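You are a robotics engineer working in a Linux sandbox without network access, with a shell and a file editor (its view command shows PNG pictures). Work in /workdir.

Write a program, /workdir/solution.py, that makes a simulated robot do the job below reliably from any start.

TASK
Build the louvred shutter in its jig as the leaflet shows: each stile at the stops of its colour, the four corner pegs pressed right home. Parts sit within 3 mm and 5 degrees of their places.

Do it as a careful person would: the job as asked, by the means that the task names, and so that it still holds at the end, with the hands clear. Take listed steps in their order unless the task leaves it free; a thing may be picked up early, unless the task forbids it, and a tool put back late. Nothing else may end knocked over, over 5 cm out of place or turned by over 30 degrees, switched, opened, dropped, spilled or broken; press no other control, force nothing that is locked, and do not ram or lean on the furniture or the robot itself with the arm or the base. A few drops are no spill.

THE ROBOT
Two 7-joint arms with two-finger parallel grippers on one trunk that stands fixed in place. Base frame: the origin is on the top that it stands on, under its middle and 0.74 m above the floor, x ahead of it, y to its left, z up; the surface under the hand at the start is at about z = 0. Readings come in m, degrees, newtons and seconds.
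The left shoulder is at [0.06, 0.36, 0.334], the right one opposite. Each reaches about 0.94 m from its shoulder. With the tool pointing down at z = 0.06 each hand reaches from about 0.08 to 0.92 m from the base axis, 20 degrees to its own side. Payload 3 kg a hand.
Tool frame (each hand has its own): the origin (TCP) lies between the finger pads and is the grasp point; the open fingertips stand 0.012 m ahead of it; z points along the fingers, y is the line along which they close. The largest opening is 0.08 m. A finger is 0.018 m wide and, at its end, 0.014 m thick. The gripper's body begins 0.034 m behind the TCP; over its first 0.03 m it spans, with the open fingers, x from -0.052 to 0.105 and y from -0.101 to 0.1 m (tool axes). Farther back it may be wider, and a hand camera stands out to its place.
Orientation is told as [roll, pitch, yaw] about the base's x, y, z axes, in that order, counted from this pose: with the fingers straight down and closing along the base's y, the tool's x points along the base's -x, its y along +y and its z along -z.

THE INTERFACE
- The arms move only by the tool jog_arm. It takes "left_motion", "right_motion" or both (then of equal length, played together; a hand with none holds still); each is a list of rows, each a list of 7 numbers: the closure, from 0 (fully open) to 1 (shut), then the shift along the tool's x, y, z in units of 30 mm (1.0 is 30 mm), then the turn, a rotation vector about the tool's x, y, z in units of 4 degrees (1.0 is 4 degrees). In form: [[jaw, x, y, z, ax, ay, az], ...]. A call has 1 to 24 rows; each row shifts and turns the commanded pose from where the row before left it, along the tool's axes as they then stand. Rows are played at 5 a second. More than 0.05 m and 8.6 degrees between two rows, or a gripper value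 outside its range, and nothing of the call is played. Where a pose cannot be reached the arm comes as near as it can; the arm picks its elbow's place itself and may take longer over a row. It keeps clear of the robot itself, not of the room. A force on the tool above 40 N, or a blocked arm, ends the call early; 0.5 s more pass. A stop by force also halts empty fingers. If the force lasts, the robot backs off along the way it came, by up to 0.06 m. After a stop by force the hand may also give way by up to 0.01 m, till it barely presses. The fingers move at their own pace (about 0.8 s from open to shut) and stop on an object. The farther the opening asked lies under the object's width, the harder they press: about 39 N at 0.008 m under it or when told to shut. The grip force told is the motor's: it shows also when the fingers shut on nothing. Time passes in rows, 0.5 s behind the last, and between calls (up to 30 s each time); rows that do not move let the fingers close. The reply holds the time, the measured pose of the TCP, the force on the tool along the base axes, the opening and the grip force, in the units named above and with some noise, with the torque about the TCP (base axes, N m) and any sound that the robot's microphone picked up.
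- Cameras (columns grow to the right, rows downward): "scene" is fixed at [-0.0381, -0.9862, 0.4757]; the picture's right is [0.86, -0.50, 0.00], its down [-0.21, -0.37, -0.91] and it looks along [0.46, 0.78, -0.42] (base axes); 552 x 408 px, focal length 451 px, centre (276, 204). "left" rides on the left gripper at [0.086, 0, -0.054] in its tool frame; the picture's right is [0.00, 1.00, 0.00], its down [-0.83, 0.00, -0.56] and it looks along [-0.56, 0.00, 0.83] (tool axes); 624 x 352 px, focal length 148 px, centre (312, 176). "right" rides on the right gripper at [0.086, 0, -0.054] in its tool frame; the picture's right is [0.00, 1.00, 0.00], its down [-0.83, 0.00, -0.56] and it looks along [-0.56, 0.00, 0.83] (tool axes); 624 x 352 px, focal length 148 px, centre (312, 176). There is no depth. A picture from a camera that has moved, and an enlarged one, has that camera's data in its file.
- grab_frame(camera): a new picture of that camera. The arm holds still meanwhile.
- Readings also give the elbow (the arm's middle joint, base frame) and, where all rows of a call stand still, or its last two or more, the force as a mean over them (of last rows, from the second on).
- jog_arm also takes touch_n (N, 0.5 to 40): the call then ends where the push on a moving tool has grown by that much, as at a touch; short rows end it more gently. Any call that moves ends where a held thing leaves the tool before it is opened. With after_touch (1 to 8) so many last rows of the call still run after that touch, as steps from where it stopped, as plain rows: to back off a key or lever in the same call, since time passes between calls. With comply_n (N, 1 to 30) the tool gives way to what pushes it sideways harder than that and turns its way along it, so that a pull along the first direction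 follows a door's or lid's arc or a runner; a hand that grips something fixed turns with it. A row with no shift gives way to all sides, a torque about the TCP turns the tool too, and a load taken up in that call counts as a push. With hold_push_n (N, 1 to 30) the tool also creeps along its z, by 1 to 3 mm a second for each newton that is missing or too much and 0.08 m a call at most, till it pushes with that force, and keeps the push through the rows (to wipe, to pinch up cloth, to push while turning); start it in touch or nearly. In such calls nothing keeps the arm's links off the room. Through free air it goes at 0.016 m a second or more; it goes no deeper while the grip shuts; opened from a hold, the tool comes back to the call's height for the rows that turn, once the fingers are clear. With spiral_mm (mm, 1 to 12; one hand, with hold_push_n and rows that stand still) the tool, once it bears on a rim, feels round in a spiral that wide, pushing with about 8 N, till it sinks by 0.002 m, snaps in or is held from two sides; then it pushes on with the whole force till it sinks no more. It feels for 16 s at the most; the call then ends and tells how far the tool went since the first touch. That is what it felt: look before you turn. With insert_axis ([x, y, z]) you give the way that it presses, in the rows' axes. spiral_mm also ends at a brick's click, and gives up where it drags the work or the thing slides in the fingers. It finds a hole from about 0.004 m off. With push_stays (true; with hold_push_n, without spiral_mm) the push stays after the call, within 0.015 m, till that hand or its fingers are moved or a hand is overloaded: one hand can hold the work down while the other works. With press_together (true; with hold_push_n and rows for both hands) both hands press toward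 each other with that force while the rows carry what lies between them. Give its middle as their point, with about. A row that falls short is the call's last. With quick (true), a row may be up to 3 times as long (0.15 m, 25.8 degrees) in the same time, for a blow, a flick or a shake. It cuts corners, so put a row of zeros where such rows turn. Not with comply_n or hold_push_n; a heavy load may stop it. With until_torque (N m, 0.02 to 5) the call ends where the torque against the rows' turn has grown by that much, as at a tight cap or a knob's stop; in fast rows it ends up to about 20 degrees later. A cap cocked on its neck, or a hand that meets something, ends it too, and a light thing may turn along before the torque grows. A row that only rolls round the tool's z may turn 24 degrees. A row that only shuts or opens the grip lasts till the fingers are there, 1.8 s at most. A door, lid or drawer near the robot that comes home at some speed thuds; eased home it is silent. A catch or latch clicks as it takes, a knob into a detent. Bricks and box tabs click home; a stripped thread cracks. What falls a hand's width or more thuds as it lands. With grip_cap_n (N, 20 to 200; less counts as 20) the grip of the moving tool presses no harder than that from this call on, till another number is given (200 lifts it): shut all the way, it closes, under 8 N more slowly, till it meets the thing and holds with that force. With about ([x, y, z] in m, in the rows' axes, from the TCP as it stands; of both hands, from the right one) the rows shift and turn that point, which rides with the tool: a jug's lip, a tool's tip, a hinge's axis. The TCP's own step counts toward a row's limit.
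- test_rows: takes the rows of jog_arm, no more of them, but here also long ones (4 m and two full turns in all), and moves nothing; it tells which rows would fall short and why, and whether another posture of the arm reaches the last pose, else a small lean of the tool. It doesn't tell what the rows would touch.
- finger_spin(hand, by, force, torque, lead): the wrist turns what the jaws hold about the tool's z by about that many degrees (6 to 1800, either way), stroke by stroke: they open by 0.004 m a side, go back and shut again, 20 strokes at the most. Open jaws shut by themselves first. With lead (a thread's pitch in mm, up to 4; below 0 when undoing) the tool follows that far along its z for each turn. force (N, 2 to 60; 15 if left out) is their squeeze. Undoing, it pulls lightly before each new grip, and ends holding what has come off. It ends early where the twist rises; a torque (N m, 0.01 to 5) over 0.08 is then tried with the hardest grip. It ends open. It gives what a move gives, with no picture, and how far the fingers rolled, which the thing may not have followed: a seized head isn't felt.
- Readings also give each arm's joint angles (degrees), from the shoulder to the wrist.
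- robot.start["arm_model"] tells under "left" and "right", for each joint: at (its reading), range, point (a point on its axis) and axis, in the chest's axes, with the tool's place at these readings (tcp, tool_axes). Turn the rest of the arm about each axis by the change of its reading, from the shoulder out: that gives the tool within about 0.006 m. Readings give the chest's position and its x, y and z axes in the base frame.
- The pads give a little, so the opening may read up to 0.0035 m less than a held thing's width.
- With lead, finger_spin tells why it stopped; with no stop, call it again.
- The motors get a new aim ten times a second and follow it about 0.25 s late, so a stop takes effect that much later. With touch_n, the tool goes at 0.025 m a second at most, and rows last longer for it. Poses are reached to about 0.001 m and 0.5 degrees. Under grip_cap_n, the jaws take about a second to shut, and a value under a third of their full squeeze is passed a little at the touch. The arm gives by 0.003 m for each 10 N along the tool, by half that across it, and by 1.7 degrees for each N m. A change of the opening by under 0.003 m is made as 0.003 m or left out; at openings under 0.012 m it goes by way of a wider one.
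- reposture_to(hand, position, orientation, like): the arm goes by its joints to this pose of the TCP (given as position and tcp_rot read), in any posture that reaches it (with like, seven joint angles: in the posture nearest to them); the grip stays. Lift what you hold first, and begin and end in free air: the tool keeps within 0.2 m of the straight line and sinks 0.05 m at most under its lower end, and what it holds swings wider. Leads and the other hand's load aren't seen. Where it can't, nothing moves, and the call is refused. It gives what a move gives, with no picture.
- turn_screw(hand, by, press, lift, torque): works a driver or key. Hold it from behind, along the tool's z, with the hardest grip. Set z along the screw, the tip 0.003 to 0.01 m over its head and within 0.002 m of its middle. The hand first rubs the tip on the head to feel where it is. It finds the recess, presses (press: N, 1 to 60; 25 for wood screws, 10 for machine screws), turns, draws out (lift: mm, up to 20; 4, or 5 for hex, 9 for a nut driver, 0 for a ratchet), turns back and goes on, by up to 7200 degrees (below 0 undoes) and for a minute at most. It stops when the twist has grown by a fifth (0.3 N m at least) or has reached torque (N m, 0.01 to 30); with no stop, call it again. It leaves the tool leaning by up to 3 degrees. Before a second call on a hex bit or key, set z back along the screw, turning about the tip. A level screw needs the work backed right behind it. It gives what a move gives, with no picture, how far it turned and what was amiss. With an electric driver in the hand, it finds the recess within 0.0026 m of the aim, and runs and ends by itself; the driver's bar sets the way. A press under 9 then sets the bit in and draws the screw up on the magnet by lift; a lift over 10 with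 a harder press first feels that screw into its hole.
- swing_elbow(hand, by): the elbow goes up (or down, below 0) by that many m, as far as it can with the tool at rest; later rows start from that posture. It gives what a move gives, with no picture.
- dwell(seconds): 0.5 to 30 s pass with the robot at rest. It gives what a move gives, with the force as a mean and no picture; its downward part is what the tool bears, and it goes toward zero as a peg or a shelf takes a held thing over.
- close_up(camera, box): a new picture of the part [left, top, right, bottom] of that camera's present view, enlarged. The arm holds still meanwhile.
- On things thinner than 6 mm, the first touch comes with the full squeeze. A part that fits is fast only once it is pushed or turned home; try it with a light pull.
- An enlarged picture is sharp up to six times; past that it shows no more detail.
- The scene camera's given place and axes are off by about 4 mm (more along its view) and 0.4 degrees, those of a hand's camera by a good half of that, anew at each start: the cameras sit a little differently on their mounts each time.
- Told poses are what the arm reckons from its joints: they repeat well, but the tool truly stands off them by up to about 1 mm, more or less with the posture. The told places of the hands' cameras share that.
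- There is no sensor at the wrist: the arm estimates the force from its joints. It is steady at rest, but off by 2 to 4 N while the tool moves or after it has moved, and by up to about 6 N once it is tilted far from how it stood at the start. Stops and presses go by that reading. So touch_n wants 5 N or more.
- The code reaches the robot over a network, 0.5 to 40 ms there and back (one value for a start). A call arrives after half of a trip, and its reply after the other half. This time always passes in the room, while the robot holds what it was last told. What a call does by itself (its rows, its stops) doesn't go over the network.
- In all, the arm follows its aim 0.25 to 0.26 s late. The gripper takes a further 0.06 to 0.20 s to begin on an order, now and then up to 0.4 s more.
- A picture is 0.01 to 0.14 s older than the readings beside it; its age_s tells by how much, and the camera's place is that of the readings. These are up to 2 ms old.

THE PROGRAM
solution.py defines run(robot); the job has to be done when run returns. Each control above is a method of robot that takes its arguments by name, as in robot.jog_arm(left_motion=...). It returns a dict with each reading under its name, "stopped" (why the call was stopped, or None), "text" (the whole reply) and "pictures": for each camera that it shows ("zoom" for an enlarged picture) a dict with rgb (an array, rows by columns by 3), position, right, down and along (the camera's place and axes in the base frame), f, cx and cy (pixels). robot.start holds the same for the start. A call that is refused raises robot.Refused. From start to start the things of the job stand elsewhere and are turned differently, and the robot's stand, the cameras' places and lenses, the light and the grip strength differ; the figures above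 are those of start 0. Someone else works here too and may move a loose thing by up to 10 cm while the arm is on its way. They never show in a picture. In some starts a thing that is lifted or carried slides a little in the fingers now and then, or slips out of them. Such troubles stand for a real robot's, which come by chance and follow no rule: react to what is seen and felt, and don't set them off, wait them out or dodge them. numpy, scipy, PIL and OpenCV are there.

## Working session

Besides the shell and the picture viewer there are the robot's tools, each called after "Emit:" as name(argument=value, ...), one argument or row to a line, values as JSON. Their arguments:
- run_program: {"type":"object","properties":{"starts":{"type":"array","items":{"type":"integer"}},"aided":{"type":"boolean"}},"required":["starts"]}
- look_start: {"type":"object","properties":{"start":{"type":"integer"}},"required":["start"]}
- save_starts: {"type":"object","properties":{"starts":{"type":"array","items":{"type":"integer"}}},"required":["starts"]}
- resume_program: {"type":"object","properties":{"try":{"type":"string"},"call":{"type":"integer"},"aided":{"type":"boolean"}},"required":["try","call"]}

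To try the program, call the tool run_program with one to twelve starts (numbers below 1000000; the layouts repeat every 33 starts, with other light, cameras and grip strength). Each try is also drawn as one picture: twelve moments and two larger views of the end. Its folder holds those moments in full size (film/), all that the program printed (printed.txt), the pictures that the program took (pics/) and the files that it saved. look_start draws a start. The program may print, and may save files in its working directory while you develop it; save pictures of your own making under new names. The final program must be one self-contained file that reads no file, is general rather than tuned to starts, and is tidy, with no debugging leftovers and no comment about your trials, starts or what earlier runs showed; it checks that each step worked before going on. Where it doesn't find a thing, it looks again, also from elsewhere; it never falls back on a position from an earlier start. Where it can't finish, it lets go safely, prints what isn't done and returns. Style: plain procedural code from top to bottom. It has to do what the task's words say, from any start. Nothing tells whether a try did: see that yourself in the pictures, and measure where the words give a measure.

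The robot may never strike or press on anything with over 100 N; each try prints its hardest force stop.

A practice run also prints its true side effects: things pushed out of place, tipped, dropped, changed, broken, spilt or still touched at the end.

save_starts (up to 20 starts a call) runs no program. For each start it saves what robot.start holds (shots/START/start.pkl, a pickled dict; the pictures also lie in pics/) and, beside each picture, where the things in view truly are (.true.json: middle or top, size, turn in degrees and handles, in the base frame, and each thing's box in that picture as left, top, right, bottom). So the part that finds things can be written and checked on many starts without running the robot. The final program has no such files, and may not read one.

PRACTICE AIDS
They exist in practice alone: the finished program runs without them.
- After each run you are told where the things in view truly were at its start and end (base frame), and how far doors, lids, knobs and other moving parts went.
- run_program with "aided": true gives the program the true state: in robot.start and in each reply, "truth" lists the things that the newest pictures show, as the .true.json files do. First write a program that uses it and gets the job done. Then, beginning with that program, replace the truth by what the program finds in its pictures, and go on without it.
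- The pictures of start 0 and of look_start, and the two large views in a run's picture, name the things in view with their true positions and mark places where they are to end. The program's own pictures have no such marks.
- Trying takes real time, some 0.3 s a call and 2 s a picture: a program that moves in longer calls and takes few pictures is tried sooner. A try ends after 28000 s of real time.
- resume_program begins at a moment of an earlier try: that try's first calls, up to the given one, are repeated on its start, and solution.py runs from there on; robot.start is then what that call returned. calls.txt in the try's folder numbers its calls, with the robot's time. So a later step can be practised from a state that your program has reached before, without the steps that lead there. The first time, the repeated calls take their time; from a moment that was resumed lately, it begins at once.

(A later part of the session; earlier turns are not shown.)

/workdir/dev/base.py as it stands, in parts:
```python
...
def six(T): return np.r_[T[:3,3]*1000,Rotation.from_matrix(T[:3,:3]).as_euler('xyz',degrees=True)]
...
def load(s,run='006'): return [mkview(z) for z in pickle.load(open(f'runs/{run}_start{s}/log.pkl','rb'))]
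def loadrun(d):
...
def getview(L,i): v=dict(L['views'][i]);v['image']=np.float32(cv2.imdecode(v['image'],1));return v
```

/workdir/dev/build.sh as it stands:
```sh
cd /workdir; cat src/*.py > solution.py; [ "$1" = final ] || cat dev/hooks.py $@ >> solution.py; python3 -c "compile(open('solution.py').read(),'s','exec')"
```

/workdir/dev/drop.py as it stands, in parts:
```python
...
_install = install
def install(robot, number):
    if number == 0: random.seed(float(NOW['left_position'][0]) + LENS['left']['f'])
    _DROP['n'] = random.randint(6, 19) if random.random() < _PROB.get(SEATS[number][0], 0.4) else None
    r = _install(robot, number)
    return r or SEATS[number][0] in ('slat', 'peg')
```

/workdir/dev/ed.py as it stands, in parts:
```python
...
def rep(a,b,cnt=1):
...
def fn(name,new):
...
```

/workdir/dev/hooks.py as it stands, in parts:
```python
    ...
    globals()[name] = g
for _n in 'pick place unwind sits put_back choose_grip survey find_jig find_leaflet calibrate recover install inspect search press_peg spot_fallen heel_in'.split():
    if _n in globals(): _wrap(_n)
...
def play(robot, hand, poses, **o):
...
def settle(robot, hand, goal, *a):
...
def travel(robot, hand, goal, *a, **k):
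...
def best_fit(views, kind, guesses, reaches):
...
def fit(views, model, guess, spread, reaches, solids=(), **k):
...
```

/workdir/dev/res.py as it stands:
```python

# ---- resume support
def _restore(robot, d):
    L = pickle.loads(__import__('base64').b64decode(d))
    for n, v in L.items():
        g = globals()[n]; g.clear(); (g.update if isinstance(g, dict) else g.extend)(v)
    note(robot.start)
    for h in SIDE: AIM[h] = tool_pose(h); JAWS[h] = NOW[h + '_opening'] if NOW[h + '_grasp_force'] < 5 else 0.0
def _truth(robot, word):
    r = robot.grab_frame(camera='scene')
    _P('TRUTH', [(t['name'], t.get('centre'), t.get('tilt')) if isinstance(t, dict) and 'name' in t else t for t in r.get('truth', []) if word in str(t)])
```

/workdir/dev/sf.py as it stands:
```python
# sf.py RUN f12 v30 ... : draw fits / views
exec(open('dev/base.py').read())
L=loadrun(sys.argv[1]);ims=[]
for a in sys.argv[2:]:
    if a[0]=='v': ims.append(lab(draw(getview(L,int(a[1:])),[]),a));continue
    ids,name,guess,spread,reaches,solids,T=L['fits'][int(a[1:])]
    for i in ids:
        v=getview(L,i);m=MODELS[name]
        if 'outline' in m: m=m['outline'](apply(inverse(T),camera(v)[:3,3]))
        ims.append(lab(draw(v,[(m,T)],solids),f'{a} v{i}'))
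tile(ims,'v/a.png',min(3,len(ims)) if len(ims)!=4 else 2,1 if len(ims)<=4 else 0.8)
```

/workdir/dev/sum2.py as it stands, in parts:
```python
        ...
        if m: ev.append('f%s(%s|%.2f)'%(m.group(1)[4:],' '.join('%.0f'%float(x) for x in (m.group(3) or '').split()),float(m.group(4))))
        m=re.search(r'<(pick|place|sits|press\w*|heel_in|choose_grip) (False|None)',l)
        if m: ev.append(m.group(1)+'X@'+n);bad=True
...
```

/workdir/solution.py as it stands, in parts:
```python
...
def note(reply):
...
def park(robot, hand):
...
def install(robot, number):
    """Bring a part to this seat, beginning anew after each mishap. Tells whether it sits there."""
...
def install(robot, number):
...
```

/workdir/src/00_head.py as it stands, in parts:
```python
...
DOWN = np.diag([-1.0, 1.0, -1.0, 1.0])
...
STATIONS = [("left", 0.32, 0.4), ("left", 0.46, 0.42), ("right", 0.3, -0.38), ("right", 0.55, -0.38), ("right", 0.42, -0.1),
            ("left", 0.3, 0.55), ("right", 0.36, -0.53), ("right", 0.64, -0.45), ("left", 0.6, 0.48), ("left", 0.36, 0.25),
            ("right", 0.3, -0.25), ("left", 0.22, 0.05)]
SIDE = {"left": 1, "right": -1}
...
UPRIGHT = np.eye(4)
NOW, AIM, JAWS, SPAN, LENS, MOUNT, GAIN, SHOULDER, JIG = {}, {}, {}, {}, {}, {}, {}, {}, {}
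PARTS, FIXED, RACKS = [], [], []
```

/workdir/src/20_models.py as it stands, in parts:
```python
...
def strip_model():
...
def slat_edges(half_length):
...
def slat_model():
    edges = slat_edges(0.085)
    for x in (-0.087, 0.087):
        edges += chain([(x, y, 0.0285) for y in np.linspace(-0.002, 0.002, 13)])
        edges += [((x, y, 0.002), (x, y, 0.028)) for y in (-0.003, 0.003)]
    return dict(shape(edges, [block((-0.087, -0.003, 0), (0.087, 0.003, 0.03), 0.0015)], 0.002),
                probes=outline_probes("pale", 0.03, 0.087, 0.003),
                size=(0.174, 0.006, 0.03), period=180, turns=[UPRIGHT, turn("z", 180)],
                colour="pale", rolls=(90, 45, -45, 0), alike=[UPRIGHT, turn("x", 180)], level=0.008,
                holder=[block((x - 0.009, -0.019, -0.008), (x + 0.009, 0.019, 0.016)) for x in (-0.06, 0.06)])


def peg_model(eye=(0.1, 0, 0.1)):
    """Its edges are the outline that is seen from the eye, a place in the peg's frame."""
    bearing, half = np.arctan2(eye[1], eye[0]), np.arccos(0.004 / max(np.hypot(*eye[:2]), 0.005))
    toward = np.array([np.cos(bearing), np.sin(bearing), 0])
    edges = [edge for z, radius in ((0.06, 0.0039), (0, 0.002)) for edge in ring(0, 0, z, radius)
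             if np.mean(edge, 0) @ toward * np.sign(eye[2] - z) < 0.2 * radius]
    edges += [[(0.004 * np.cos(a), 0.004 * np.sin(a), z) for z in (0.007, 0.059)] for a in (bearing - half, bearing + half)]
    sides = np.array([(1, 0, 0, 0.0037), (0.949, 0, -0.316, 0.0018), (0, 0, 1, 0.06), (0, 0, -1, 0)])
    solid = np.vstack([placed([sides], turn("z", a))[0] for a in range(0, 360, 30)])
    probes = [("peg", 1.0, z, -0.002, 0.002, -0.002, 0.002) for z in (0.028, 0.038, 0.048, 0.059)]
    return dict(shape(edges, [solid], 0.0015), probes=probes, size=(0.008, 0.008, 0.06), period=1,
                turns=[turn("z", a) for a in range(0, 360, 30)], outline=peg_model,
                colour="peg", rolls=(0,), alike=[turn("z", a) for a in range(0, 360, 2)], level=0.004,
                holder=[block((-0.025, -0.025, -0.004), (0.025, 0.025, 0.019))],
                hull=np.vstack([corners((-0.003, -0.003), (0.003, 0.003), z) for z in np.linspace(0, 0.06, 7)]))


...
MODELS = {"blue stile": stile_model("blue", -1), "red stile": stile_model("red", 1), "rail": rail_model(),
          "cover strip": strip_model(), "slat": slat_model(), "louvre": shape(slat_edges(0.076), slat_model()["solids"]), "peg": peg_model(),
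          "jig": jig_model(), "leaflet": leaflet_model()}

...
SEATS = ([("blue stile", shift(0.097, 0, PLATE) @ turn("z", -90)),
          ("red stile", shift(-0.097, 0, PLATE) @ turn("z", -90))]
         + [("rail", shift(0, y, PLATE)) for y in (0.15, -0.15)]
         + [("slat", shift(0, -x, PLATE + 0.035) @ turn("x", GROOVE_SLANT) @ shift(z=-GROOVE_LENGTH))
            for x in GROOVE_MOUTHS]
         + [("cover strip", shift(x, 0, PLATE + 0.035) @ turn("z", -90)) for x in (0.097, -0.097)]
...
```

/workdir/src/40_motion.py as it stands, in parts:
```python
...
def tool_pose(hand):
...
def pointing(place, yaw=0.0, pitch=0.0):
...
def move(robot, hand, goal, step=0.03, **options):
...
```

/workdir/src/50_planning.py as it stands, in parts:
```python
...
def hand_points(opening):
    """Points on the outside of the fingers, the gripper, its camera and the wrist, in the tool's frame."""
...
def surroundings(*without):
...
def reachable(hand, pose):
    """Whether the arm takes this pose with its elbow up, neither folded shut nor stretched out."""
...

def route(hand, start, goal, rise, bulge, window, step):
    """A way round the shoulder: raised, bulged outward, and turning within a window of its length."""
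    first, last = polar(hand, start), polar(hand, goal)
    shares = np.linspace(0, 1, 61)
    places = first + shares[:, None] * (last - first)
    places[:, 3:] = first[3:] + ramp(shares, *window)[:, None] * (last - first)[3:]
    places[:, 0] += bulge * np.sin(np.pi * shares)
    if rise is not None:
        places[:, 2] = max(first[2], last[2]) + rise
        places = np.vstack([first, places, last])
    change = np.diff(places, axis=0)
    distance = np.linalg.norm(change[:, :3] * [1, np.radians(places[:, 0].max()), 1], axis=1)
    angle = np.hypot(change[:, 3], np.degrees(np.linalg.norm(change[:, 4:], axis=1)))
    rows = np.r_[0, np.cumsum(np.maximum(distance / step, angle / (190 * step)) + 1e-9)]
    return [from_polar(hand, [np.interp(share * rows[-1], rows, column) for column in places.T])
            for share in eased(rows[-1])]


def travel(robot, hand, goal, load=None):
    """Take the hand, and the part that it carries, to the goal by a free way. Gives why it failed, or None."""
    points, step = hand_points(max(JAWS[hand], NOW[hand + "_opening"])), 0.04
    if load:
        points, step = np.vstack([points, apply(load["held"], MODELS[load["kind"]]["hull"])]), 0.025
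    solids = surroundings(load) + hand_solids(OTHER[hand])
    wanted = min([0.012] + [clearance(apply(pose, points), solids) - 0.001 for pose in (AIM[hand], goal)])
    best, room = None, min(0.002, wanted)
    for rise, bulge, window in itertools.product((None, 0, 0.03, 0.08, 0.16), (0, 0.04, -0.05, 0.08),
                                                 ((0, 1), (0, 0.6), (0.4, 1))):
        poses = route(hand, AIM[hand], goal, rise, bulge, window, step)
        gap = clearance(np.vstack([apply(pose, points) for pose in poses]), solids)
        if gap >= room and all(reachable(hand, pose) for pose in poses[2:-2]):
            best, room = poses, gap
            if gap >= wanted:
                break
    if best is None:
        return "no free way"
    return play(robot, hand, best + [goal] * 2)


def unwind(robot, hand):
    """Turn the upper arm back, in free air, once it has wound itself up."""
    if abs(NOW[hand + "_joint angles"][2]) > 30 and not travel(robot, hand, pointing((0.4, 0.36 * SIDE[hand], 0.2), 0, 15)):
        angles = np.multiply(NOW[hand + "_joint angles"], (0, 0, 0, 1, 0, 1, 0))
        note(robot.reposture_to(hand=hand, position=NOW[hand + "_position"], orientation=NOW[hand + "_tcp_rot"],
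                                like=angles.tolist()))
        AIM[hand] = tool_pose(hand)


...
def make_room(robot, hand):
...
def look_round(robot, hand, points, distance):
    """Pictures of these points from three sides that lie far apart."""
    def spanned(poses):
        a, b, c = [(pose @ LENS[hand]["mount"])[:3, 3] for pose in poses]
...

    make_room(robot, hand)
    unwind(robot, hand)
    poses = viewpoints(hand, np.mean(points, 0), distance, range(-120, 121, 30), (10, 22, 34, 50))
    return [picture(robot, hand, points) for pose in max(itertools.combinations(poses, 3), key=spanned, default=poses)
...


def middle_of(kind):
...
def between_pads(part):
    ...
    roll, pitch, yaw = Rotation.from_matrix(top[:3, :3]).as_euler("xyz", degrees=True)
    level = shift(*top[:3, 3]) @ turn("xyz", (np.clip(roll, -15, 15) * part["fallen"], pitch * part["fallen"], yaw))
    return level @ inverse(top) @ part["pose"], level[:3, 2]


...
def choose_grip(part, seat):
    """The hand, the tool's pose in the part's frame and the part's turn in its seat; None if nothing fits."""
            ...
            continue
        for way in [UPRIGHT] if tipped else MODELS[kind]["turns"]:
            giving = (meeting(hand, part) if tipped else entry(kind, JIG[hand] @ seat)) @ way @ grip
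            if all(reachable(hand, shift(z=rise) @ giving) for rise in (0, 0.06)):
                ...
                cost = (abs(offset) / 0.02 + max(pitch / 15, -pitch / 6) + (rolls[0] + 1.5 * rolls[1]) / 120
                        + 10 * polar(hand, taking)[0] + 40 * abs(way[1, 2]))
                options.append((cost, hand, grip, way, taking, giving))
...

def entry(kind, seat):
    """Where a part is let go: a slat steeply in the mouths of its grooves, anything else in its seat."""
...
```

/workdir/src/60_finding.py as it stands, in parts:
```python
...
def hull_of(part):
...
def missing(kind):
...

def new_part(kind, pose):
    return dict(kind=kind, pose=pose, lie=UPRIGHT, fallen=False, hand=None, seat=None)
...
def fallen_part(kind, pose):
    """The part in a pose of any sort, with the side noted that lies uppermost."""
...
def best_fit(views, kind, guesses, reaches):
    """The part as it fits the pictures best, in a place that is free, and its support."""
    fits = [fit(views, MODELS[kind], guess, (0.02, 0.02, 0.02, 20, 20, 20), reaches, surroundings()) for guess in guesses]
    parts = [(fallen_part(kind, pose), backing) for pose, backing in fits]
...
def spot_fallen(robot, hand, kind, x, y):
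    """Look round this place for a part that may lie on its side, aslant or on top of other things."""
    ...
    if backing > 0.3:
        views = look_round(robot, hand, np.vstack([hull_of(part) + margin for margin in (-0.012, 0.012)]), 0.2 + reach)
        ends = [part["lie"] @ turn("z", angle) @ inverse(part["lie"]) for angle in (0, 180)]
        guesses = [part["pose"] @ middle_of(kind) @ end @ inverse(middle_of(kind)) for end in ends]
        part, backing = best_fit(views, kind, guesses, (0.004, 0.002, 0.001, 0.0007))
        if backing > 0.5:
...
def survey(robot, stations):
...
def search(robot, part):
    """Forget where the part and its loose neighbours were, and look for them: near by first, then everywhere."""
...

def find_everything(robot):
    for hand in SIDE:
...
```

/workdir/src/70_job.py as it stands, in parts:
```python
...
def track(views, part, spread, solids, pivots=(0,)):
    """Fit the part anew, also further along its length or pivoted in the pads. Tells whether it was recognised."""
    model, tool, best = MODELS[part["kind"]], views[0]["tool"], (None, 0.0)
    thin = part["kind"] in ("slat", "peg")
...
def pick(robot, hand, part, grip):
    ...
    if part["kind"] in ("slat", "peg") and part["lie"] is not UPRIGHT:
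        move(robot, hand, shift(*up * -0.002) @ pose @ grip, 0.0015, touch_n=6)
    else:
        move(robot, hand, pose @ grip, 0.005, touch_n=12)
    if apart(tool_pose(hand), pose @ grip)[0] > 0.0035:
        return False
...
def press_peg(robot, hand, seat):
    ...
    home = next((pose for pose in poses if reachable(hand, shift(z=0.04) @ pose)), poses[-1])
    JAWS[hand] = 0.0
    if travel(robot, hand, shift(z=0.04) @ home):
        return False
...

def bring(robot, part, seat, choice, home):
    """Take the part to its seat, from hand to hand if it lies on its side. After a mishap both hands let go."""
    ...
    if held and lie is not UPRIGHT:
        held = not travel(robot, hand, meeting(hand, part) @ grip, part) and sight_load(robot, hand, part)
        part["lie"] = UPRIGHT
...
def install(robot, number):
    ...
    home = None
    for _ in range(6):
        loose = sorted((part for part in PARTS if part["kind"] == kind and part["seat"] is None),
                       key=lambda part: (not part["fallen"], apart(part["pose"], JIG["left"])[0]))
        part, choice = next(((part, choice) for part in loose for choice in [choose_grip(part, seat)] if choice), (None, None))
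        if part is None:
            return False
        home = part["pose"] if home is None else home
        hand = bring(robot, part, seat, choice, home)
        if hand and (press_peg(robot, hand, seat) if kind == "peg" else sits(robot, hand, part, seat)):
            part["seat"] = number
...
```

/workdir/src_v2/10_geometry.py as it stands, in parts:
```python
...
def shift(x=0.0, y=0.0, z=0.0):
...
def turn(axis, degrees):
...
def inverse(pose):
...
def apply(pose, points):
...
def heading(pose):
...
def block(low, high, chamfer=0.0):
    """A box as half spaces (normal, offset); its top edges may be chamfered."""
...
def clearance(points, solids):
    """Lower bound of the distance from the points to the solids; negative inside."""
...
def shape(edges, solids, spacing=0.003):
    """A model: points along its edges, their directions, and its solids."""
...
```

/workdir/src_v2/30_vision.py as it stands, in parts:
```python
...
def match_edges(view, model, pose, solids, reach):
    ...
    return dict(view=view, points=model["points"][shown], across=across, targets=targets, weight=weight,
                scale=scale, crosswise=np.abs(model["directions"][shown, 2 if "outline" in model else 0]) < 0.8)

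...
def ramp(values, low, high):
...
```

```bash
cd /workdir && cat > /tmp/e.py <<'P'
exec(open('dev/ed.py').read())
rep('''def peg_model(''','''def flat_slat_model(eye=(0, 0.1, 0)):
    """A slat that lies on a face: its ends, and the outline that is seen from the eye, a place in its frame."""
    section = np.array([(a * y, 0.015 + b * z) for y, z in ((0.003, 0.014), (0.002, 0.015)) for a in (-1, 1) for b in (-1, 1)])
    rays = (section - eye[1:]) @ (1, 1j)
    outer = section[np.argsort(np.angle(rays / rays.mean()))[[0, -1]]]
    edges = [((-0.085, y, z), (0.085, y, z)) for y, z in outer]
    edges += [((x, y, 0.002), (x, y, 0.028)) for x in (-0.087, 0.087) for y in (-0.003, 0.003)]
    return dict(shape(edges, [block((-0.087, -0.003, 0.0015), (0.087, 0.003, 0.0285))], 0.002), outline=flat_slat_model)


def peg_model(''')
rep('''"cover strip": strip_model(), "slat": slat_model(), "louvre": shape(slat_edges(0.076), slat_model()["solids"]), "peg": peg_model(),
''','''"cover strip": strip_model(), "slat": slat_model(), "flat slat": flat_slat_model(),
          "louvre": shape(slat_edges(0.076), slat_model()["solids"]), "peg": peg_model(),
''')
rep('''2 if "outline" in model else 0]''','''np.argmax(model.get("size", 0))]''')
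rep('''(x + 0.009, 0.019, 0.016)''','''(x + 0.009, 0.019, 0.011)''')
rep('''def new_part(''','''def model_of(part):
    return MODELS["flat slat" if part["kind"] == "slat" and part["lie"] is not UPRIGHT else part["kind"]]


def new_part(''')
rep('''    fits = [fit(views, MODELS[kind], guess, (0.02, 0.02, 0.02, 20, 20, 20), reaches, surroundings()) for guess in guesses]''',
'''    fits = [fit(views, model_of(fallen_part(kind, guess)), guess, (0.02, 0.02, 0.02, 20, 20, 20), reaches, surroundings())
            for guess in guesses]''')
rep('''model, tool, best = MODELS[part["kind"]], views''','''model, tool, best = model_of(part), views''')
rep('''        views = look_round(robot, hand, np.vstack([hull_of(part) + margin for margin in (-0.012, 0.012)]), 0.2 + reach)
''','''        near = look_round(robot, hand, np.vstack([hull_of(part) + margin for margin in (-0.012, 0.012)]), 0.2 + reach)
''')
rep('''best_fit(views, kind, guesses, (0.004,''','''best_fit((near + views)[:3], kind, guesses, (0.004,''')
rep('range(-120, 121, 30), (10, 22, 34, 50))','range(-120, 121, 30), (6, 20, 34, 50))')
# routes
rep('''def route(hand, start, goal, rise, bulge, window, step):
    """A way round the shoulder: raised, bulged outward, and turning within a window of its length."""''','''def route(hand, start, goal, step, swing, rise, bulge, window):
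    """A way round the shoulder: raised, bulged outward, swinging and turning within windows of its length."""''')
rep('''    places[:, 0] += bulge''','''    places[:, 1] = first[1] + ramp(shares, *swing) * (last - first)[1]
    places[:, 0] += bulge''')
rep('''    for rise, bulge, window in itertools.product((None, 0, 0.03, 0.08, 0.16), (0, 0.04, -0.05, 0.08),
                                                 ((0, 1), (0, 0.6), (0.4, 1))):
        poses = route(hand, AIM[hand], goal, rise, bulge, window, step)''','''    windows = ((0, 1), (0, 0.6), (0.4, 1))
    for manner in itertools.product(windows, (None, 0, 0.03, 0.08, 0.16), (0, 0.04, -0.05, 0.08, -0.11), windows):
        poses = route(hand, AIM[hand], goal, step, *manner)''')
fn('meeting','''
def meeting(hand, kind, grip):
    """Where this hand holds out a part that it has taken by its side, with its top toward the other hand."""
    slant = np.eye(4)
    slant[:3, :3] = Rotation.align_vectors([(0, SIDE[hand], 1), (0, -SIDE[hand], 1)], [-grip[:3, 2], (0, 0, 1)])[0].as_matrix()
    return [shift(0.38, 0, 0.2) @ turn("z", swing) @ turn("y", 20) @ slant @ inverse(middle_of(kind)) for swing in (0, -30, 30)]
''')
rep('''        for way in [UPRIGHT] if tipped else MODELS[kind]["turns"]:
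            giving = (meeting(hand, part) if tipped else entry(kind, JIG[hand] @ seat)) @ way @ grip''','''        for way in meeting(hand, kind, grip) if tipped else MODELS[kind]["turns"]:
            giving = way @ grip if tipped else entry(kind, JIG[hand] @ seat) @ way @ grip''')
rep('''+ 40 * abs(way[1, 2]))''','''+ (3 * abs(way[0, 2] + giving[0, 2]) if tipped else 40 * abs(way[1, 2])))''')
rep('''meeting(hand, part) @ grip, part)''','''way @ grip, part)''')
rep('''def entry(''','''def sliding_way(part, seat):
    """The shortest row of poses through which the part can be slid to where a hand can take it, or None."""
    start = shift(*(part["pose"] @ middle_of(part["kind"]))[:3, 3]) @ turn("z", heading(part["pose"] @ part["lie"]))
    own = inverse(start) @ part["pose"]
    rim = apply(shift(z=0.004) @ own, MODELS[part["kind"]]["hull"])
    solids = [solid for solid in surroundings(part) + RACKS if clearance(start[None, :3, 3], [solid]) < 0.3]
    room = min(0.0, clearance(apply(start, rim), solids)) - 0.0005
    steps = [shift(x) @ turn("z", angle) for angle in (0, -4, 4) for x in (0.012, -0.012)] + [shift(y=y) for y in (0.006, -0.006)]
    ways, seen, tried = [[start]], set(), set()
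    for way in itertools.islice(ways, 4000):
        for pose in [way[-1] @ step for step in steps]:
            place = np.array([pose[0, 3] / 0.006, pose[1, 3] / 0.006, heading(pose) / 8])
            cell, patch = tuple(place.round()), tuple((place / 4).round())
            if cell in seen or abs(pose[1, 3]) > 0.58 or clearance(apply(pose, rim), solids) < room:
                continue
            seen.add(cell)
            ways.append(way + [pose])
            if patch not in tried and all(choose_grip(dict(part, pose=end @ own), seat) for end in ways[-1][-3::2]):
                return ways[-1]
            tried.add(patch)
    return None


def entry(''')
rep('''def bring(''','''def slide(robot, part, seat):
    """Draw a part that no hand can take to a freer place, with the shut fingertips pressed onto it."""
    way, solids = sliding_way(part, seat) or [], surroundings(part) + RACKS
    length, _, height = np.abs(MODELS[part["kind"]]["size"] @ part["lie"][:3, :3])
    best = (None, None, [])
    for pitch, offset, yaw, hand in itertools.product((0, 15, 30, 40), (0, -0.3, 0.3, -0.42, 0.42), range(0, 360, 30), SIDE):
        touch = pointing((offset * length, 0, height / 2 + 0.005 * np.sin(np.radians(pitch))), yaw, pitch) @ shift(z=-0.012)
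        poses = list(itertools.takewhile(
            lambda pose: reachable(hand, pose) and reachable(hand, shift(z=0.06) @ pose)
            and clearance(apply(pose, hand_points(0)), solids) > 0.003, (pose @ touch for pose in way)))
        best = max(best, (hand, touch, poses), key=lambda option: len(option[2]))
    hand, touch, poses = best
    if len(poses) < 2:
        return False
    make_room(robot, hand)
    unwind(robot, hand)
    JAWS[hand] = 0.0
    if travel(robot, hand, shift(z=0.06) @ poses[0]):
        return False
    settle(robot, hand, AIM[hand], 2)
    if move(robot, hand, shift(z=-0.006) @ poses[0], 0.003, touch_n=6):
        push = shift(z=AIM[hand][2, 3] - poses[0][2, 3] - 0.0035)
        play(robot, hand, [push @ pose for pose in poses[:1] * 2 + poses + poses[-1:] * 2], touch_n=25)
        part["pose"] = tool_pose(hand) @ inverse(way[0] @ touch) @ part["pose"]
    move(robot, hand, shift(z=0.06) @ AIM[hand], 0.008)
    part["fallen"] = True
    search(robot, part)
    return True


def bring(''')
rep('''        if part is None:
            return False
        home''','''        if part is None:
            if any(slide(robot, part, seat) for part in loose) or comb(robot, kind):
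                continue
            return False
        home''')
rep('''def find_everything(''','''def comb(robot, kind):
    """Look all over the bench for a missing part, however it may lie. Tells whether one turned up."""
    count = missing(kind)
    survey(robot, STATIONS)
    for hand, x, y in sorted(STATIONS, key=lambda station: station[0] == "left"):
        if missing(kind) == count > 0:
            spot_fallen(robot, hand, kind, x, y)
    return missing(kind) < count


def find_everything(''')
rep('''    for _ in range(6):
        loose''','''    for _ in range(9):
        loose''')
rep('''    JAWS[hand] = 0.0
    if travel(robot, hand, shift(z=0.04) @ home):''','''    unwind(robot, hand)
    JAWS[hand] = 0.0
    if travel(robot, hand, shift(z=0.04) @ home):''')
rep("spot_fallen heel_in'","spot_fallen heel_in slide comb'")
P
python3 /tmp/e.py; cat > /tmp/t.py <<'P'
exec(open('dev/base.py').read())
def setstate(L,i):
    PARTS[:]=[dict(p,lie=UPRIGHT if np.allclose(p['lie'],UPRIGHT) else p['lie']) for p in L['views'][i]['parts']]
for r,fs in (('016_start20',(99,119,145)),('016_start29',(102,154))):
    L=loadrun(r)
    for s in RACKS:
        if abs(s[2,3]-0.024)<0.0006: s[2,3]=0.019
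    for f in fs:
        ids,name,_,_,_,solids,T=L['fits'][f];setstate(L,ids[0])
        p,b=best_fit([getview(L,i) for i in ids],name,[T],(0.004,0.002,0.001,0.0007))
        seat=SEATS[8 if name=='slat' else 15][1]
        t=time.time();c=choose_grip(p,seat)
        print(six(p['pose']@middle_of(name)).round(1),round(b,2),c and (c[0],six(p['pose']@c[1]@DOWN).round(),six(c[2]@c[1]@DOWN).round()),'%.1f'%(time.time()-t))
        if not c:
            t=time.time();w=sliding_way(p,seat);print('  slide',w and (len(w),six(w[-1]).round()),'%.1f'%(time.time()-t))
P
python3 /tmp/t.py
```

```text
[ 335.4 -176.9    4.    84.3   -0.1   -1.2] 0.87 None 2.3
  slide (10, array([ 227., -175.,    4.,    0.,    0.,   -1.])) 16.6
[ 357.  -304.6   22.9   86.6    0.1    9.6] 0.96 ('right', array([ 396., -297.,   33.,   -3.,    0.,   10.]), array([345.,  -7., 220., -45., -20., 180.])) 0.3
[ 313.6 -426.5    3.6 -116.2  -89.1   19.4] 0.84 None 0.0
  slide (8, array([ 294., -388.,    4.,    0.,    0.,  -97.])) 0.5
[ 342.7 -177.9    4.2  -95.6   -0.1   -2.2] 0.86 None 2.3
  slide (8, array([ 427., -181.,    4.,    0.,    0.,   -2.])) 12.5
[ 342.6 -177.9    4.3  -84.7    0.1  177.8] 0.85 None 2.3
  slide (8, array([ 427., -181.,    4.,    0.,    0.,  178.])) 26.6
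```

```bash
cd /workdir && cat > /tmp/t2.py <<'P'
exec(open('dev/base.py').read())
import inspect
src=open('src/20_models.py').read();src=src[src.index('def flat_slat_model'):src.index('def peg_model')]
Ls={r:loadrun(r) for r in ('016_start20','016_start29')}
for sec in ('((0.003, 0.014), (0.002, 0.015))','((0.003, 0.0135), (0.0015, 0.015))','((0.003, 0.013), (0.001, 0.015))','((0.003, 0.015), (0.003, 0.015))'):
  exec(src.replace('((0.003, 0.014), (0.002, 0.015))',sec));out=[]
  for r,fs in (('016_start20',(99,119)),('016_start29',(102,154))):
    L=loadrun(r)
    for f in fs:
        ids,name,_,_,_,solids,T=L['fits'][f]
        p,b=fit([getview(L,i) for i in ids],flat_slat_model(),T,(0.02,0.02,0.02,20,20,20),(0.004,0.002,0.001,0.0007),solids)
        out.append((six(p@shift(z=0.015))[2:4].round(1).tolist(),float(round(b,2))))
  print(sec,*out)
P
python3 /tmp/t2.py
cat > dev/mkres.sh <<'E'
# mkres.sh RUN CALL exp.py [more.py] : solution.py = src + hooks + state of RUN (parts as at CALL) + experiment (defines _run)
cd /workdir; python3 - "$1" "$2" > dev/_state.py <<'P'
import pickle,base64,sys
L=pickle.load(open(f'runs/{sys.argv[1]}/log.pkl','rb'));S=L['state']
S['PARTS']=L['views'][max(i for i in L['views'] if i<=int(sys.argv[2]))]['parts']
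print('_STATE=%r'%base64.b64encode(pickle.dumps(S)))
P
shift; shift; sh dev/build.sh dev/res.py dev/_state.py $@
E
python3 - <<'P'
s=open('/workdir/dev/res.py').read().replace("    note(robot.start)\n","    note(robot.start)\n    for p in PARTS: p['lie'] = UPRIGHT if np.allclose(p['lie'], UPRIGHT) else p['lie']\n    for s in RACKS: s[2, 3] = 0.019 if abs(s[2, 3] - 0.024) < 0.0006 else s[2, 3]\n")
s+='''def _go_on(robot, first, last=17):
    for n in range(first, last):
        if not install(robot, n): break
    for h in SIDE: park(robot, h)
'''
open('/workdir/dev/res.py','w').write(s)
P
grep -n "" runs/016_start20/calls.txt | sed -n '400,410p' | cut -c1-120; awk '$1>=401 && $1<=408' runs/016_start20/out.txt | cut -c1-150
```

```text
((0.003, 0.014), (0.002, 0.015)) ([4.0, 84.3], 0.87) ([22.9, 86.6], 0.96) ([4.2, -95.6], 0.86) ([4.3, -84.7], 0.85)
((0.003, 0.0135), (0.0015, 0.015)) ([4.1, 86.9], 0.95) ([23.2, 88.3], 0.96) ([4.3, -93.4], 0.91) ([4.5, -87.0], 0.88)
((0.003, 0.013), (0.001, 0.015)) ([4.2, 89.0], 0.95) ([23.4, 89.5], 0.96) ([4.4, -91.3], 0.95) ([4.6, -88.9], 0.88)
((0.003, 0.015), (0.003, 0.015)) ([4.0, 78.8], 0.74) ([22.8, 80.3], 0.73) ([4.3, -100.9], 0.74) ([4.3, -79.5], 0.7)
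400:400 591.1 s jog_arm
401:401 593.6 s jog_arm
402:402 597.0 s jog_arm
403:403 598.4 s jog_arm
404:404 599.9 s jog_arm
405:405 602.4 s jog_arm
406:406 604.9 s jog_arm
407:407 604.9 s close_up
408:408 608.2 s jog_arm
409:409 608.2 s close_up
410:410 611.5 s jog_arm
401 594s    play r 10 [289.6 -314.9 83.5 -0.0 22.0 0.0] err (0.1 -0.2 -0.3 -0.1 0.3 0.0) F [1.4, 2.0, 1.3] o 5.0   
401 594s   <pick True
401 594s   >place  right slat[288.9 -315.2 49.8 -0.3 0.4 -0.1] [0.0 14.7 20.1 35.0 0.0 0.0] [0.0 0.0 0.0 0.0 0.0 0.0]
401 594s    NOTE forced drop
403 598s    play r 24 [335.4 7.8 98.0 22.7 20.4 8.4] err (20.9 -169.3 29.6 -9.9 -0.4 0.2) F [-0.1, 1.2, 1.8] o 0.0  forced q[ 41  -1 -14 154  27  46  
403 598s    TRAVELFAIL forced [335.4 7.8 98.0 22.7 20.4 8.4]
403 598s   <place False
404 600s   play r 4 [356.3 -161.5 127.6 12.1 21.1 4.8] err (0.0 0.0 -0.1 0.0 0.0 0.0) F [0.0, 1.2, 1.7] o 13.0   
405 602s   play r 10 [371.0 -168.7 164.1 12.1 21.1 4.8] err (-0.1 0.2 0.1 0.0 0.0 0.0) F [-0.9, 1.1, 0.9] o 13.0   
405 602s   >search  slat[355.9 -155.0 94.9 11.1 -0.3 0.2]
405 602s    >spot_fallen  right slat 0.3559 -0.1550
405 602s     >unwind  right
405 602s     <unwind None [ 39.  -5. -15. 151.  22.  52.   6.]
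406 605s     play r 9 [304.0 -124.4 252.3 0.0 10.0 -30.0] err (0.2 -0.5 0.9 0.1 0.2 -0.3) F [-0.5, -0.6, 0.4] o 79.9   
408 608s     play r 14 [444.9 -102.9 236.6 -0.0 50.0 30.0] err (0.6 -0.6 -0.0 0.2 0.3 -0.3) F [2.2, 0.0, 0.3] o 79.9   
```

```bash
cd /workdir && cat > /tmp/e.py <<'P'
exec(open('dev/ed.py').read())
rep('((0.003, 0.014), (0.002, 0.015))','((0.003, 0.013), (0.0007, 0.015))')
rep('''    level = shift(*top[:3, 3]) @ turn("xyz", (np.clip(roll, -15, 15) * part["fallen"], pitch * part["fallen"], yaw))''',
'''    level = shift(*top[:3, 3]) @ turn("xyz", (np.clip(roll, -15, 15) * (abs(roll) > 8), pitch * part["fallen"], yaw))''')
rep('shift(*up * -0.002)','shift(*up * -0.003)')
rep('pose @ grip)[0] > 0.0035','pose @ grip)[0] > 0.004')
P
python3 /tmp/e.py; cat > dev/e1.py <<'P'
def _run(robot):
    _restore(robot, _STATE); random.seed(5)
    p = [p for p in PARTS if p['kind']=='slat' and p['seat'] is None]
    search(robot, dict(new_part('slat', shift(0.355,-0.155,0.09)), fallen=True))
    _install(robot, 7)
    _go_on(robot, 8)
P
sed -i 's/random.randint(6, 19)/random.randint(10, 22)/' dev/drop.py; sh dev/mkres.sh 016_start20 407 dev/drop.py dev/e1.py
```

```text
(no output)
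```

Emit:
resume_program(
  try="016_start20",
  call=405,
)

```text
start 20: the program ran to its end; ended at 2475 s after 943 calls; force stops 0; side effects: none; picture: runs/017_start20/film.png
truly, at the start (base frame, m): front shutter stile middle [0.378, 0.337, 0.018], turned -1.0 degrees; cover strip middle [0.364, 0.416, 0.005], turned 0.0 degrees; shutter rail middle [0.431, -0.316, 0.023], turned 5.0 degrees; back shutter stile middle [0.37, 0.275, 0.018], turned 0.0 degrees; cover strip middle [0.315, 0.495, 0.005], turned 8.0 degrees; shutter rail middle [0.577, -0.353, 0.023], turned 40.0 degrees; louvre slat middle [0.29, -0.213, 0.023], turned -90.0 degrees; louvre slat middle [0.29, -0.247, 0.023], turned -90.0 degrees; louvre slat middle [0.29, -0.281, 0.023], turned -90.0 degrees; louvre slat middle [0.29, -0.315, 0.023], turned -90.0 degrees; louvre slat middle [0.29, -0.349, 0.023], turned -90.0 degrees; louvre slat middle [0.29, -0.383, 0.023], turned -90.0 degrees; louvre slat middle [0.29, -0.417, 0.023], turned -90.0 degrees; corner peg middle [0.309, -0.485, 0.034], turned -90.0 degrees; corner peg middle [0.351, -0.485, 0.034], turned -90.0 degrees; corner peg middle [0.393, -0.485, 0.034], turned -90.0 degrees
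truly, at the end (base frame, m): front shutter stile middle [0.238, 0.03, 0.03], turned -90.0 degrees; cover strip middle [0.432, 0.03, 0.052], turned -90.0 degrees; shutter rail middle [0.335, 0.18, 0.035], turned 90.0 degrees; back shutter stile middle [0.432, 0.03, 0.03], turned -90.0 degrees; cover strip middle [0.239, 0.03, 0.052], turned -90.0 degrees; shutter rail middle [0.335, -0.12, 0.035], turned 90.0 degrees; louvre slat middle [0.336, 0.132, 0.032], turned -90.0 degrees; louvre slat middle [0.334, 0.1, 0.032], turned -90.0 degrees; louvre slat middle [0.334, 0.068, 0.032], turned -90.0 degrees; louvre slat middle [0.335, -0.177, 0.003], turned -95.0 degrees; louvre slat middle [0.335, 0.036, 0.032], turned -90.0 degrees; louvre slat middle [0.335, 0.004, 0.032], turned -90.0 degrees; louvre slat middle [0.375, -0.249, 0.019], turned 0.0 degrees; corner peg middle [0.25, -0.357, 0.004], turned 2.0 degrees; corner peg middle [0.432, 0.18, 0.045], turned 8.0 degrees; corner peg middle [0.432, -0.12, 0.044], turned 118.0 degrees
```

```bash
cd /workdir; sed -i 's/(pick|place|sits|/(pick|place|slide|sits|/' dev/sum2.py; python3 dev/sum2.py 017 | cut -c1-700; grep -n -A14 ">slide" runs/017_start20/out.txt | grep -v unwind | cut -c1-190 | head -24
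```

```text
== runs/017_start20
  [7]@14 choose_gripX@14 p OK
  [8]@39 choose_gripX@39 p DROP@49 placeX@51 f10(365 -220 22 94 12 2|0.94) f11(364 -221 23 91 12 2|0.62) choose_gripX@66 p pickX@86 f19(368 -248 19 -84 11 2|0.91) f20(367 -248 16 -77 11 2|0.54) choose_gripX@114 pickX@117 f26(368 -248 21 88 -12 -178|0.92) f27(368 -248 22 89 -11 -178|0.55) choose_gripX@132 p p OK
  [9]@167 choose_gripX@167 p DROP@177 placeX@179 f42(371 -234 21 94 10 14|0.90) f43(371 -234 22 93 10 14|0.31) pickX@202 choose_gripX@208 choose_gripX@208 choose_gripX@208 choose_gripX@208 choose_gripX@208 choose_gripX@208 choose_gripX@208 choose_gripX@208 choose_gripX@208 choose_gripX@208 choose_gripX@208 choose_gripX@208 choose_gripX@208 choose_gripX@208 choose_gripX@208 choose_gripX@208 choose_gripX@208 choose_gripX@208 choose_gripX@208 choose_gripX@208 choose_gripX@208 choose_gripX@208 choose_gripX@208 choose_gripX@208 choose_gripX@208 choose_gripX@208 choose_gripX@208 choose_gripX@208 choos FAILED
  [10]@208 choose_gripX@208 choose_gripX@208 choose_gripX@208 choose_gripX@208 choose_gripX@208 choose_gripX@208 choose_gripX@208 choose_gripX@208 choose_gripX@208 choose_gripX@208 choose_gripX@208 choose_gripX@208 choose_gripX@208 choose_gripX@208 choose_gripX@208 choose_gripX@208 choose_gripX@208 choose_gripX@208 choose_gripX@208 choose_gripX@208 choose_gripX@208 choose_gripX@208 choose_gripX@208 choose_gripX@208 choose_gripX@208 choose_gripX@208 choose_gripX@208 choose_gripX@208 choose_gripX@208 choose_gripX@208 choose_gripX@208 choose_gripX@208 choose_gripX@208 choose_gripX@208 choose_gripX@ FAILED
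  [13]@261 p DROP@271 placeX@273 f60(392 -342 4 -70 -90 -29|0.95) f61(392 -341 4 82 -90 178|0.67) p p OK
  [14]@328 p DROP@338 placeX@340 f68(399 -394 4 -78 -90 -51|0.97) f69(399 -394 4 94 -90 137|0.79) p p OK
  [15]@395 p DROP@407 placeX@409 f76(421 -439 4 -106 -89 -14|0.95) f77(421 -439 4 -94 -89 -26|0.70) p pickX@439 f85(421 -441 4 104 -89 135|0.95) f86(421 -441 4 -124 -90 4|0.72) p p OK
  [16]@502 p DROP@513 placeX@515 f93(251 -388 5 21 -88 -110|0.84) f94(|0.00) pickX@590 pickX@619 pickX@684 pickX@714 pickX@738 f209(252 -388 5 78 -90 -166|0.83) f210(|0.00) f210(|0.00) f210(|0.00) f210(|0.00) f210(|0.00) f210(251 -387 4 69 -90 -157|0.87) f211(|0.00) f211(|0.00) f211(|0.00) f211(|0.00) f211(|0.00) f211(|0.00) f211(256 -102 50 0 -90 -90|0.71) f212(257 -42 67 1 -86 91|0.11) FAILED
316:208 1054s   >slide  slat[333.4 93.6 8.0 -0.0 0.0 -0.1] [0.0 -49.3 20.1 35.0 0.0 0.0]
317-208 1054s    >choose_grip slat[333.4 93.6 8.0 -0.0 0.0 -0.1] [0.0 -49.3 20.1 35.0 0.0 0.0]
318-208 1054s    <choose_grip None
319-208 1054s    >choose_grip slat[333.4 93.6 8.0 -0.0 0.0 -0.1] [0.0 -49.3 20.1 35.0 0.0 0.0]
320-208 1054s    <choose_grip None
321-208 1054s    >choose_grip slat[333.4 99.6 8.0 -0.0 0.0 -0.1] [0.0 -49.3 20.1 35.0 0.0 0.0]
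322-208 1054s    <choose_grip <left,[0.0 0.0 32.0 0.0 0.0 0.0],[0.0 0.0 0.0 0.0 0.0 0.0]>
323-208 1054s    >choose_grip slat[333.4 111.6 8.0 -0.0 0.0 -0.1] [0.0 -49.3 20.1 35.0 0.0 0.0]
324-208 1054s    <choose_grip None
325-208 1054s    >choose_grip slat[333.4 69.6 8.0 -0.0 0.0 -0.1] [0.0 -49.3 20.1 35.0 0.0 0.0]
326-208 1054s    <choose_grip None
327-208 1054s    >choose_grip slat[333.4 123.6 8.0 -0.0 0.0 -0.1] [0.0 -49.3 20.1 35.0 0.0 0.0]
328-208 1054s    <choose_grip None
329-208 1054s    >choose_grip slat[333.5 141.6 8.0 -0.0 0.0 -0.1] [0.0 -49.3 20.1 35.0 0.0 0.0]
330-208 1054s    <choose_grip None
--
394:208 1054s   >slide  slat[333.4 126.3 8.0 -0.0 -0.0 0.0] [0.0 -49.3 20.1 35.0 0.0 0.0]
395-208 1054s    >choose_grip slat[333.4 126.3 8.0 -0.0 -0.0 0.0] [0.0 -49.3 20.1 35.0 0.0 0.0]
396-208 1054s    <choose_grip None
397-208 1054s    >choose_grip slat[333.4 126.3 8.0 -0.0 -0.0 0.0] [0.0 -49.3 20.1 35.0 0.0 0.0]
398-208 1054s    <choose_grip None
399-208 1054s    >choose_grip slat[333.4 114.3 8.0 -0.0 -0.0 0.0] [0.0 -49.3 20.1 35.0 0.0 0.0]
400-208 1054s    <choose_grip None
401-208 1054s    >choose_grip slat[333.4 144.3 8.0 -0.0 -0.0 0.0] [0.0 -49.3 20.1 35.0 0.0 0.0]
```

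```bash
cd /workdir && python3 dev/sf.py 017_start20 f43 f14 f93; (awk '$1>=66 && $1<=87' runs/017_start20/out.txt; awk '$1>=114 && $1<=117' runs/017_start20/out.txt;  awk '$1>=436 && $1<=439' runs/017_start20/out.txt; awk '$1>=523 && $1<=526' runs/017_start20/out.txt) | grep -v "unwind\|settled" | cut -c1-185
```

```text
66 737s     fit#11 BEST of 2 [62, 64, 66] <slat[364.0 -220.8 23.1 90.9 11.8 2.1],0.6154>
66 737s    <spot_fallen None
66 737s   <search None
66 737s   >choose_grip slat[334.7 -192.0 4.8 -90.0 0.0 -1.2] [0.0 -17.3 20.1 35.0 0.0 0.0]
66 737s   <choose_grip None
66 737s   >choose_grip slat[364.0 -220.8 23.1 90.9 11.8 2.1] [0.0 -17.3 20.1 35.0 0.0 0.0]
66 737s   <choose_grip <right,[-40.0 10.0 15.0 -90.0 0.0 180.0],[376.4 -10.6 190.0 45.0 -20.0 180.0]>
66 737s   >pick  right slat[364.0 -220.8 23.1 90.9 11.8 2.1] [-40.0 10.0 15.0 -90.0 0.0 180.0]
67 745s    play r 20 [334.6 -236.9 75.1 0.0 11.8 2.1] err (-0.1 -0.2 0.2 -0.2 -0.3 -0.1) F [-0.8, 1.7, 0.5] o 42.0   q[ 34   0 -10 166  10  25  12]
69 745s    fit#12 flat slat [68, 69] [363.2 -220.6 23.3 90.6 12.6 2.1] d (-0.8 0.2 0.2 -0.3 0.8 0.1) sup 0.96
70 747s    play r 7 [331.4 -236.8 62.2 0.0 12.6 2.1] err (0.4 0.2 0.7 0.0 -0.4 -0.0) F [-0.5, 2.8, 2.1] o 42.0 {'touch_n': 12}  
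74 755s    play r 20 [326.2 -237.0 38.7 0.0 12.6 2.1] err (0.1 -0.1 0.6 0.2 0.3 -0.1) F [-1.4, 1.1, 0.5] o 42.0 {'touch_n': 6}  
75 756s    play r 4 [326.2 -237.0 38.7 0.0 12.6 2.1] err (0.1 -0.1 0.6 0.2 0.3 0.0) F [-1.5, 1.2, 0.6] o 29.3   
76 759s    play r 11 [337.1 -236.6 87.5 0.0 12.6 2.1] err (0.3 -0.4 -0.3 0.2 0.3 -0.1) F [-0.1, -1.1, 0.0] o 29.3   
76 759s   <pick True
78 771s   play r 42 [420.0 -7.1 193.0 -45.0 -20.0 180.0] err (0.1 -0.0 0.2 0.1 0.3 -0.0) F [-0.8, 0.9, -0.1] o 29.3   q[ -56   78   80  141  -55   34 -110]
80 771s   fit#13 flat slat [79, 80] [377.0 -12.6 192.9 44.6 -21.3 -179.0] d (0.0 -0.1 0.6 0.1 0.7 0.7) sup 1.00
80 771s   >choose_grip slat[377.0 -12.6 192.9 44.6 -21.3 -179.0] [0.0 -17.3 20.1 35.0 0.0 0.0]
80 771s   <choose_grip <left,[15.0 0.0 33.2 0.0 18.0 0.0],[0.0 0.0 0.0 0.0 0.0 0.0]>
80 771s   >pick  left slat[377.0 -12.6 192.9 44.6 -21.3 -179.0] [15.0 0.0 33.2 0.0 18.0 0.0]
81 774s     play l 10 [400.0 360.0 200.0 0.0 15.0 0.0] err (-0.4 0.3 -0.3 0.1 -0.2 -0.0) F [-0.2, 1.4, 1.1] o 79.8   
84 784s    play l 33 [379.9 35.4 243.6 41.3 -8.0 -166.4] err (-0.1 0.6 -0.7 0.1 -0.1 0.1) F [-0.5, 2.2, 0.2] o 18.3   q[ 107  -36  -75  162   -9    4 -127]
86 784s    fit#14 slat [85, 86] [378.3 -18.6 198.8 61.0 -22.3 -180.0] d (1.3 -6.0 5.9 -15.2 0.9 5.2) sup 0.32
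86 784s    fit#15 slat [85, 86] [385.0 -18.2 195.9 59.9 -22.8 179.1] d (4.4 -5.6 4.4 -14.2 1.5 3.9) sup 0.26
86 784s    fit#16 slat [85, 86] [375.6 -19.0 200.2 61.9 -22.4 179.8] d (2.1 -6.4 6.0 -16.0 1.0 5.3) sup 0.31
86 784s    fit#17 slat [85, 86] [387.3 -18.8 195.7 60.7 -21.0 -179.2] d (3.3 -6.3 5.5 -15.0 -0.5 5.6) sup 0.34
86 784s    fit#18 slat [85, 86] [374.6 -18.1 199.7 59.7 -22.8 179.5] d (4.6 -5.4 4.1 -14.0 1.5 4.2) sup 0.29
86 784s   <pick False
87 787s   play l 10 [377.7 62.0 273.3 41.3 -8.0 -166.4] err (0.2 -0.2 -0.4 0.0 -0.0 0.1) F [0.1, 2.4, -1.5] o 18.3   
87 787s   >put_back  right slat[377.0 -12.6 192.9 44.6 -21.3 -179.0] [364.0 -220.8 23.1 90.9 11.8 2.1]
114 854s     fit#20 BEST of 2 [110, 112, 114] <slat[367.3 -247.5 16.3 -77.3 11.4 2.0],0.5385>
114 854s    <spot_fallen None
114 854s   <search None
114 854s   >choose_grip slat[334.7 -192.0 4.8 -90.0 0.0 -1.2] [0.0 -17.3 20.1 35.0 0.0 0.0]
114 854s   <choose_grip None
114 854s   >choose_grip slat[367.3 -247.5 16.3 -77.3 11.4 2.0] [0.0 -17.3 20.1 35.0 0.0 0.0]
114 854s   <choose_grip <right,[-40.0 -10.0 15.0 90.0 0.0 -180.0],[376.4 -10.6 190.0 -45.0 20.0 -0.0]>
114 854s   >pick  right slat[367.3 -247.5 16.3 -77.3 11.4 2.0] [-40.0 -10.0 15.0 90.0 0.0 -180.0]
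115 862s    play r 20 [337.3 -243.8 70.5 12.7 11.4 2.0] err (-0.9 -0.3 0.2 -0.2 0.2 0.3) F [-0.2, 0.7, 1.4] o 41.9   q[ 30   2  -8 166  41  25 -18]
117 862s    fit#21 flat slat [116, 117] [367.0 -247.6 16.5 -72.1 11.5 2.0] d (-0.4 -0.1 0.2 5.1 0.3 -1.0) sup 0.31
117 862s    fit#22 flat slat [116, 117] [364.9 -247.7 16.9 -72.9 11.3 1.9] d (1.2 -0.0 -0.1 4.3 0.0 -1.0) sup 0.21
117 862s    fit#23 flat slat [116, 117] [368.7 -247.6 16.2 -72.2 11.2 1.8] d (-2.3 -0.2 0.6 5.0 -0.0 -1.1) sup 0.36
117 862s    fit#24 flat slat [116, 117] [359.7 -247.9 18.0 -72.2 11.2 1.9] d (-0.3 -0.1 0.2 5.0 -0.0 -1.1) sup 0.10
117 862s    fit#25 flat slat [116, 117] [373.7 -247.4 15.2 -71.7 11.8 2.1] d (-0.9 -0.2 0.4 5.4 0.5 -1.0) sup 0.19
117 862s   <pick False
436 1563s    play l 8 [396.6 30.4 243.4 -55.1 61.6 -4.0] err (1.9 0.5 0.1 -0.2 -0.1 0.4) F [-1.5, 4.5, 0.7] o 20.0 {'touch_n': 12}  
439 1567s    play l 9 [391.4 15.8 229.2 -55.1 61.6 -4.0] err (2.8 4.6 4.1 0.3 0.1 -0.2) F [-0.8, 5.1, 0.7] o 20.0 {'touch_n': 12} stopped in row 7 (left hand): TOUCH 
439 1567s   <pick False
523 1762s     fit#93 BEST of 12 [519, 521, 523] <peg[251.1 -387.9 4.9 20.9 -88.4 -109.8],0.8431>
525 1775s     play r 35 [251.2 -429.7 111.7 0.0 50.0 -90.0] err (-0.6 0.3 -0.1 -0.1 0.1 -0.0) F [-0.6, 0.9, 0.5] o 79.5   q[-46  -5   0 168  38  62  13]
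```

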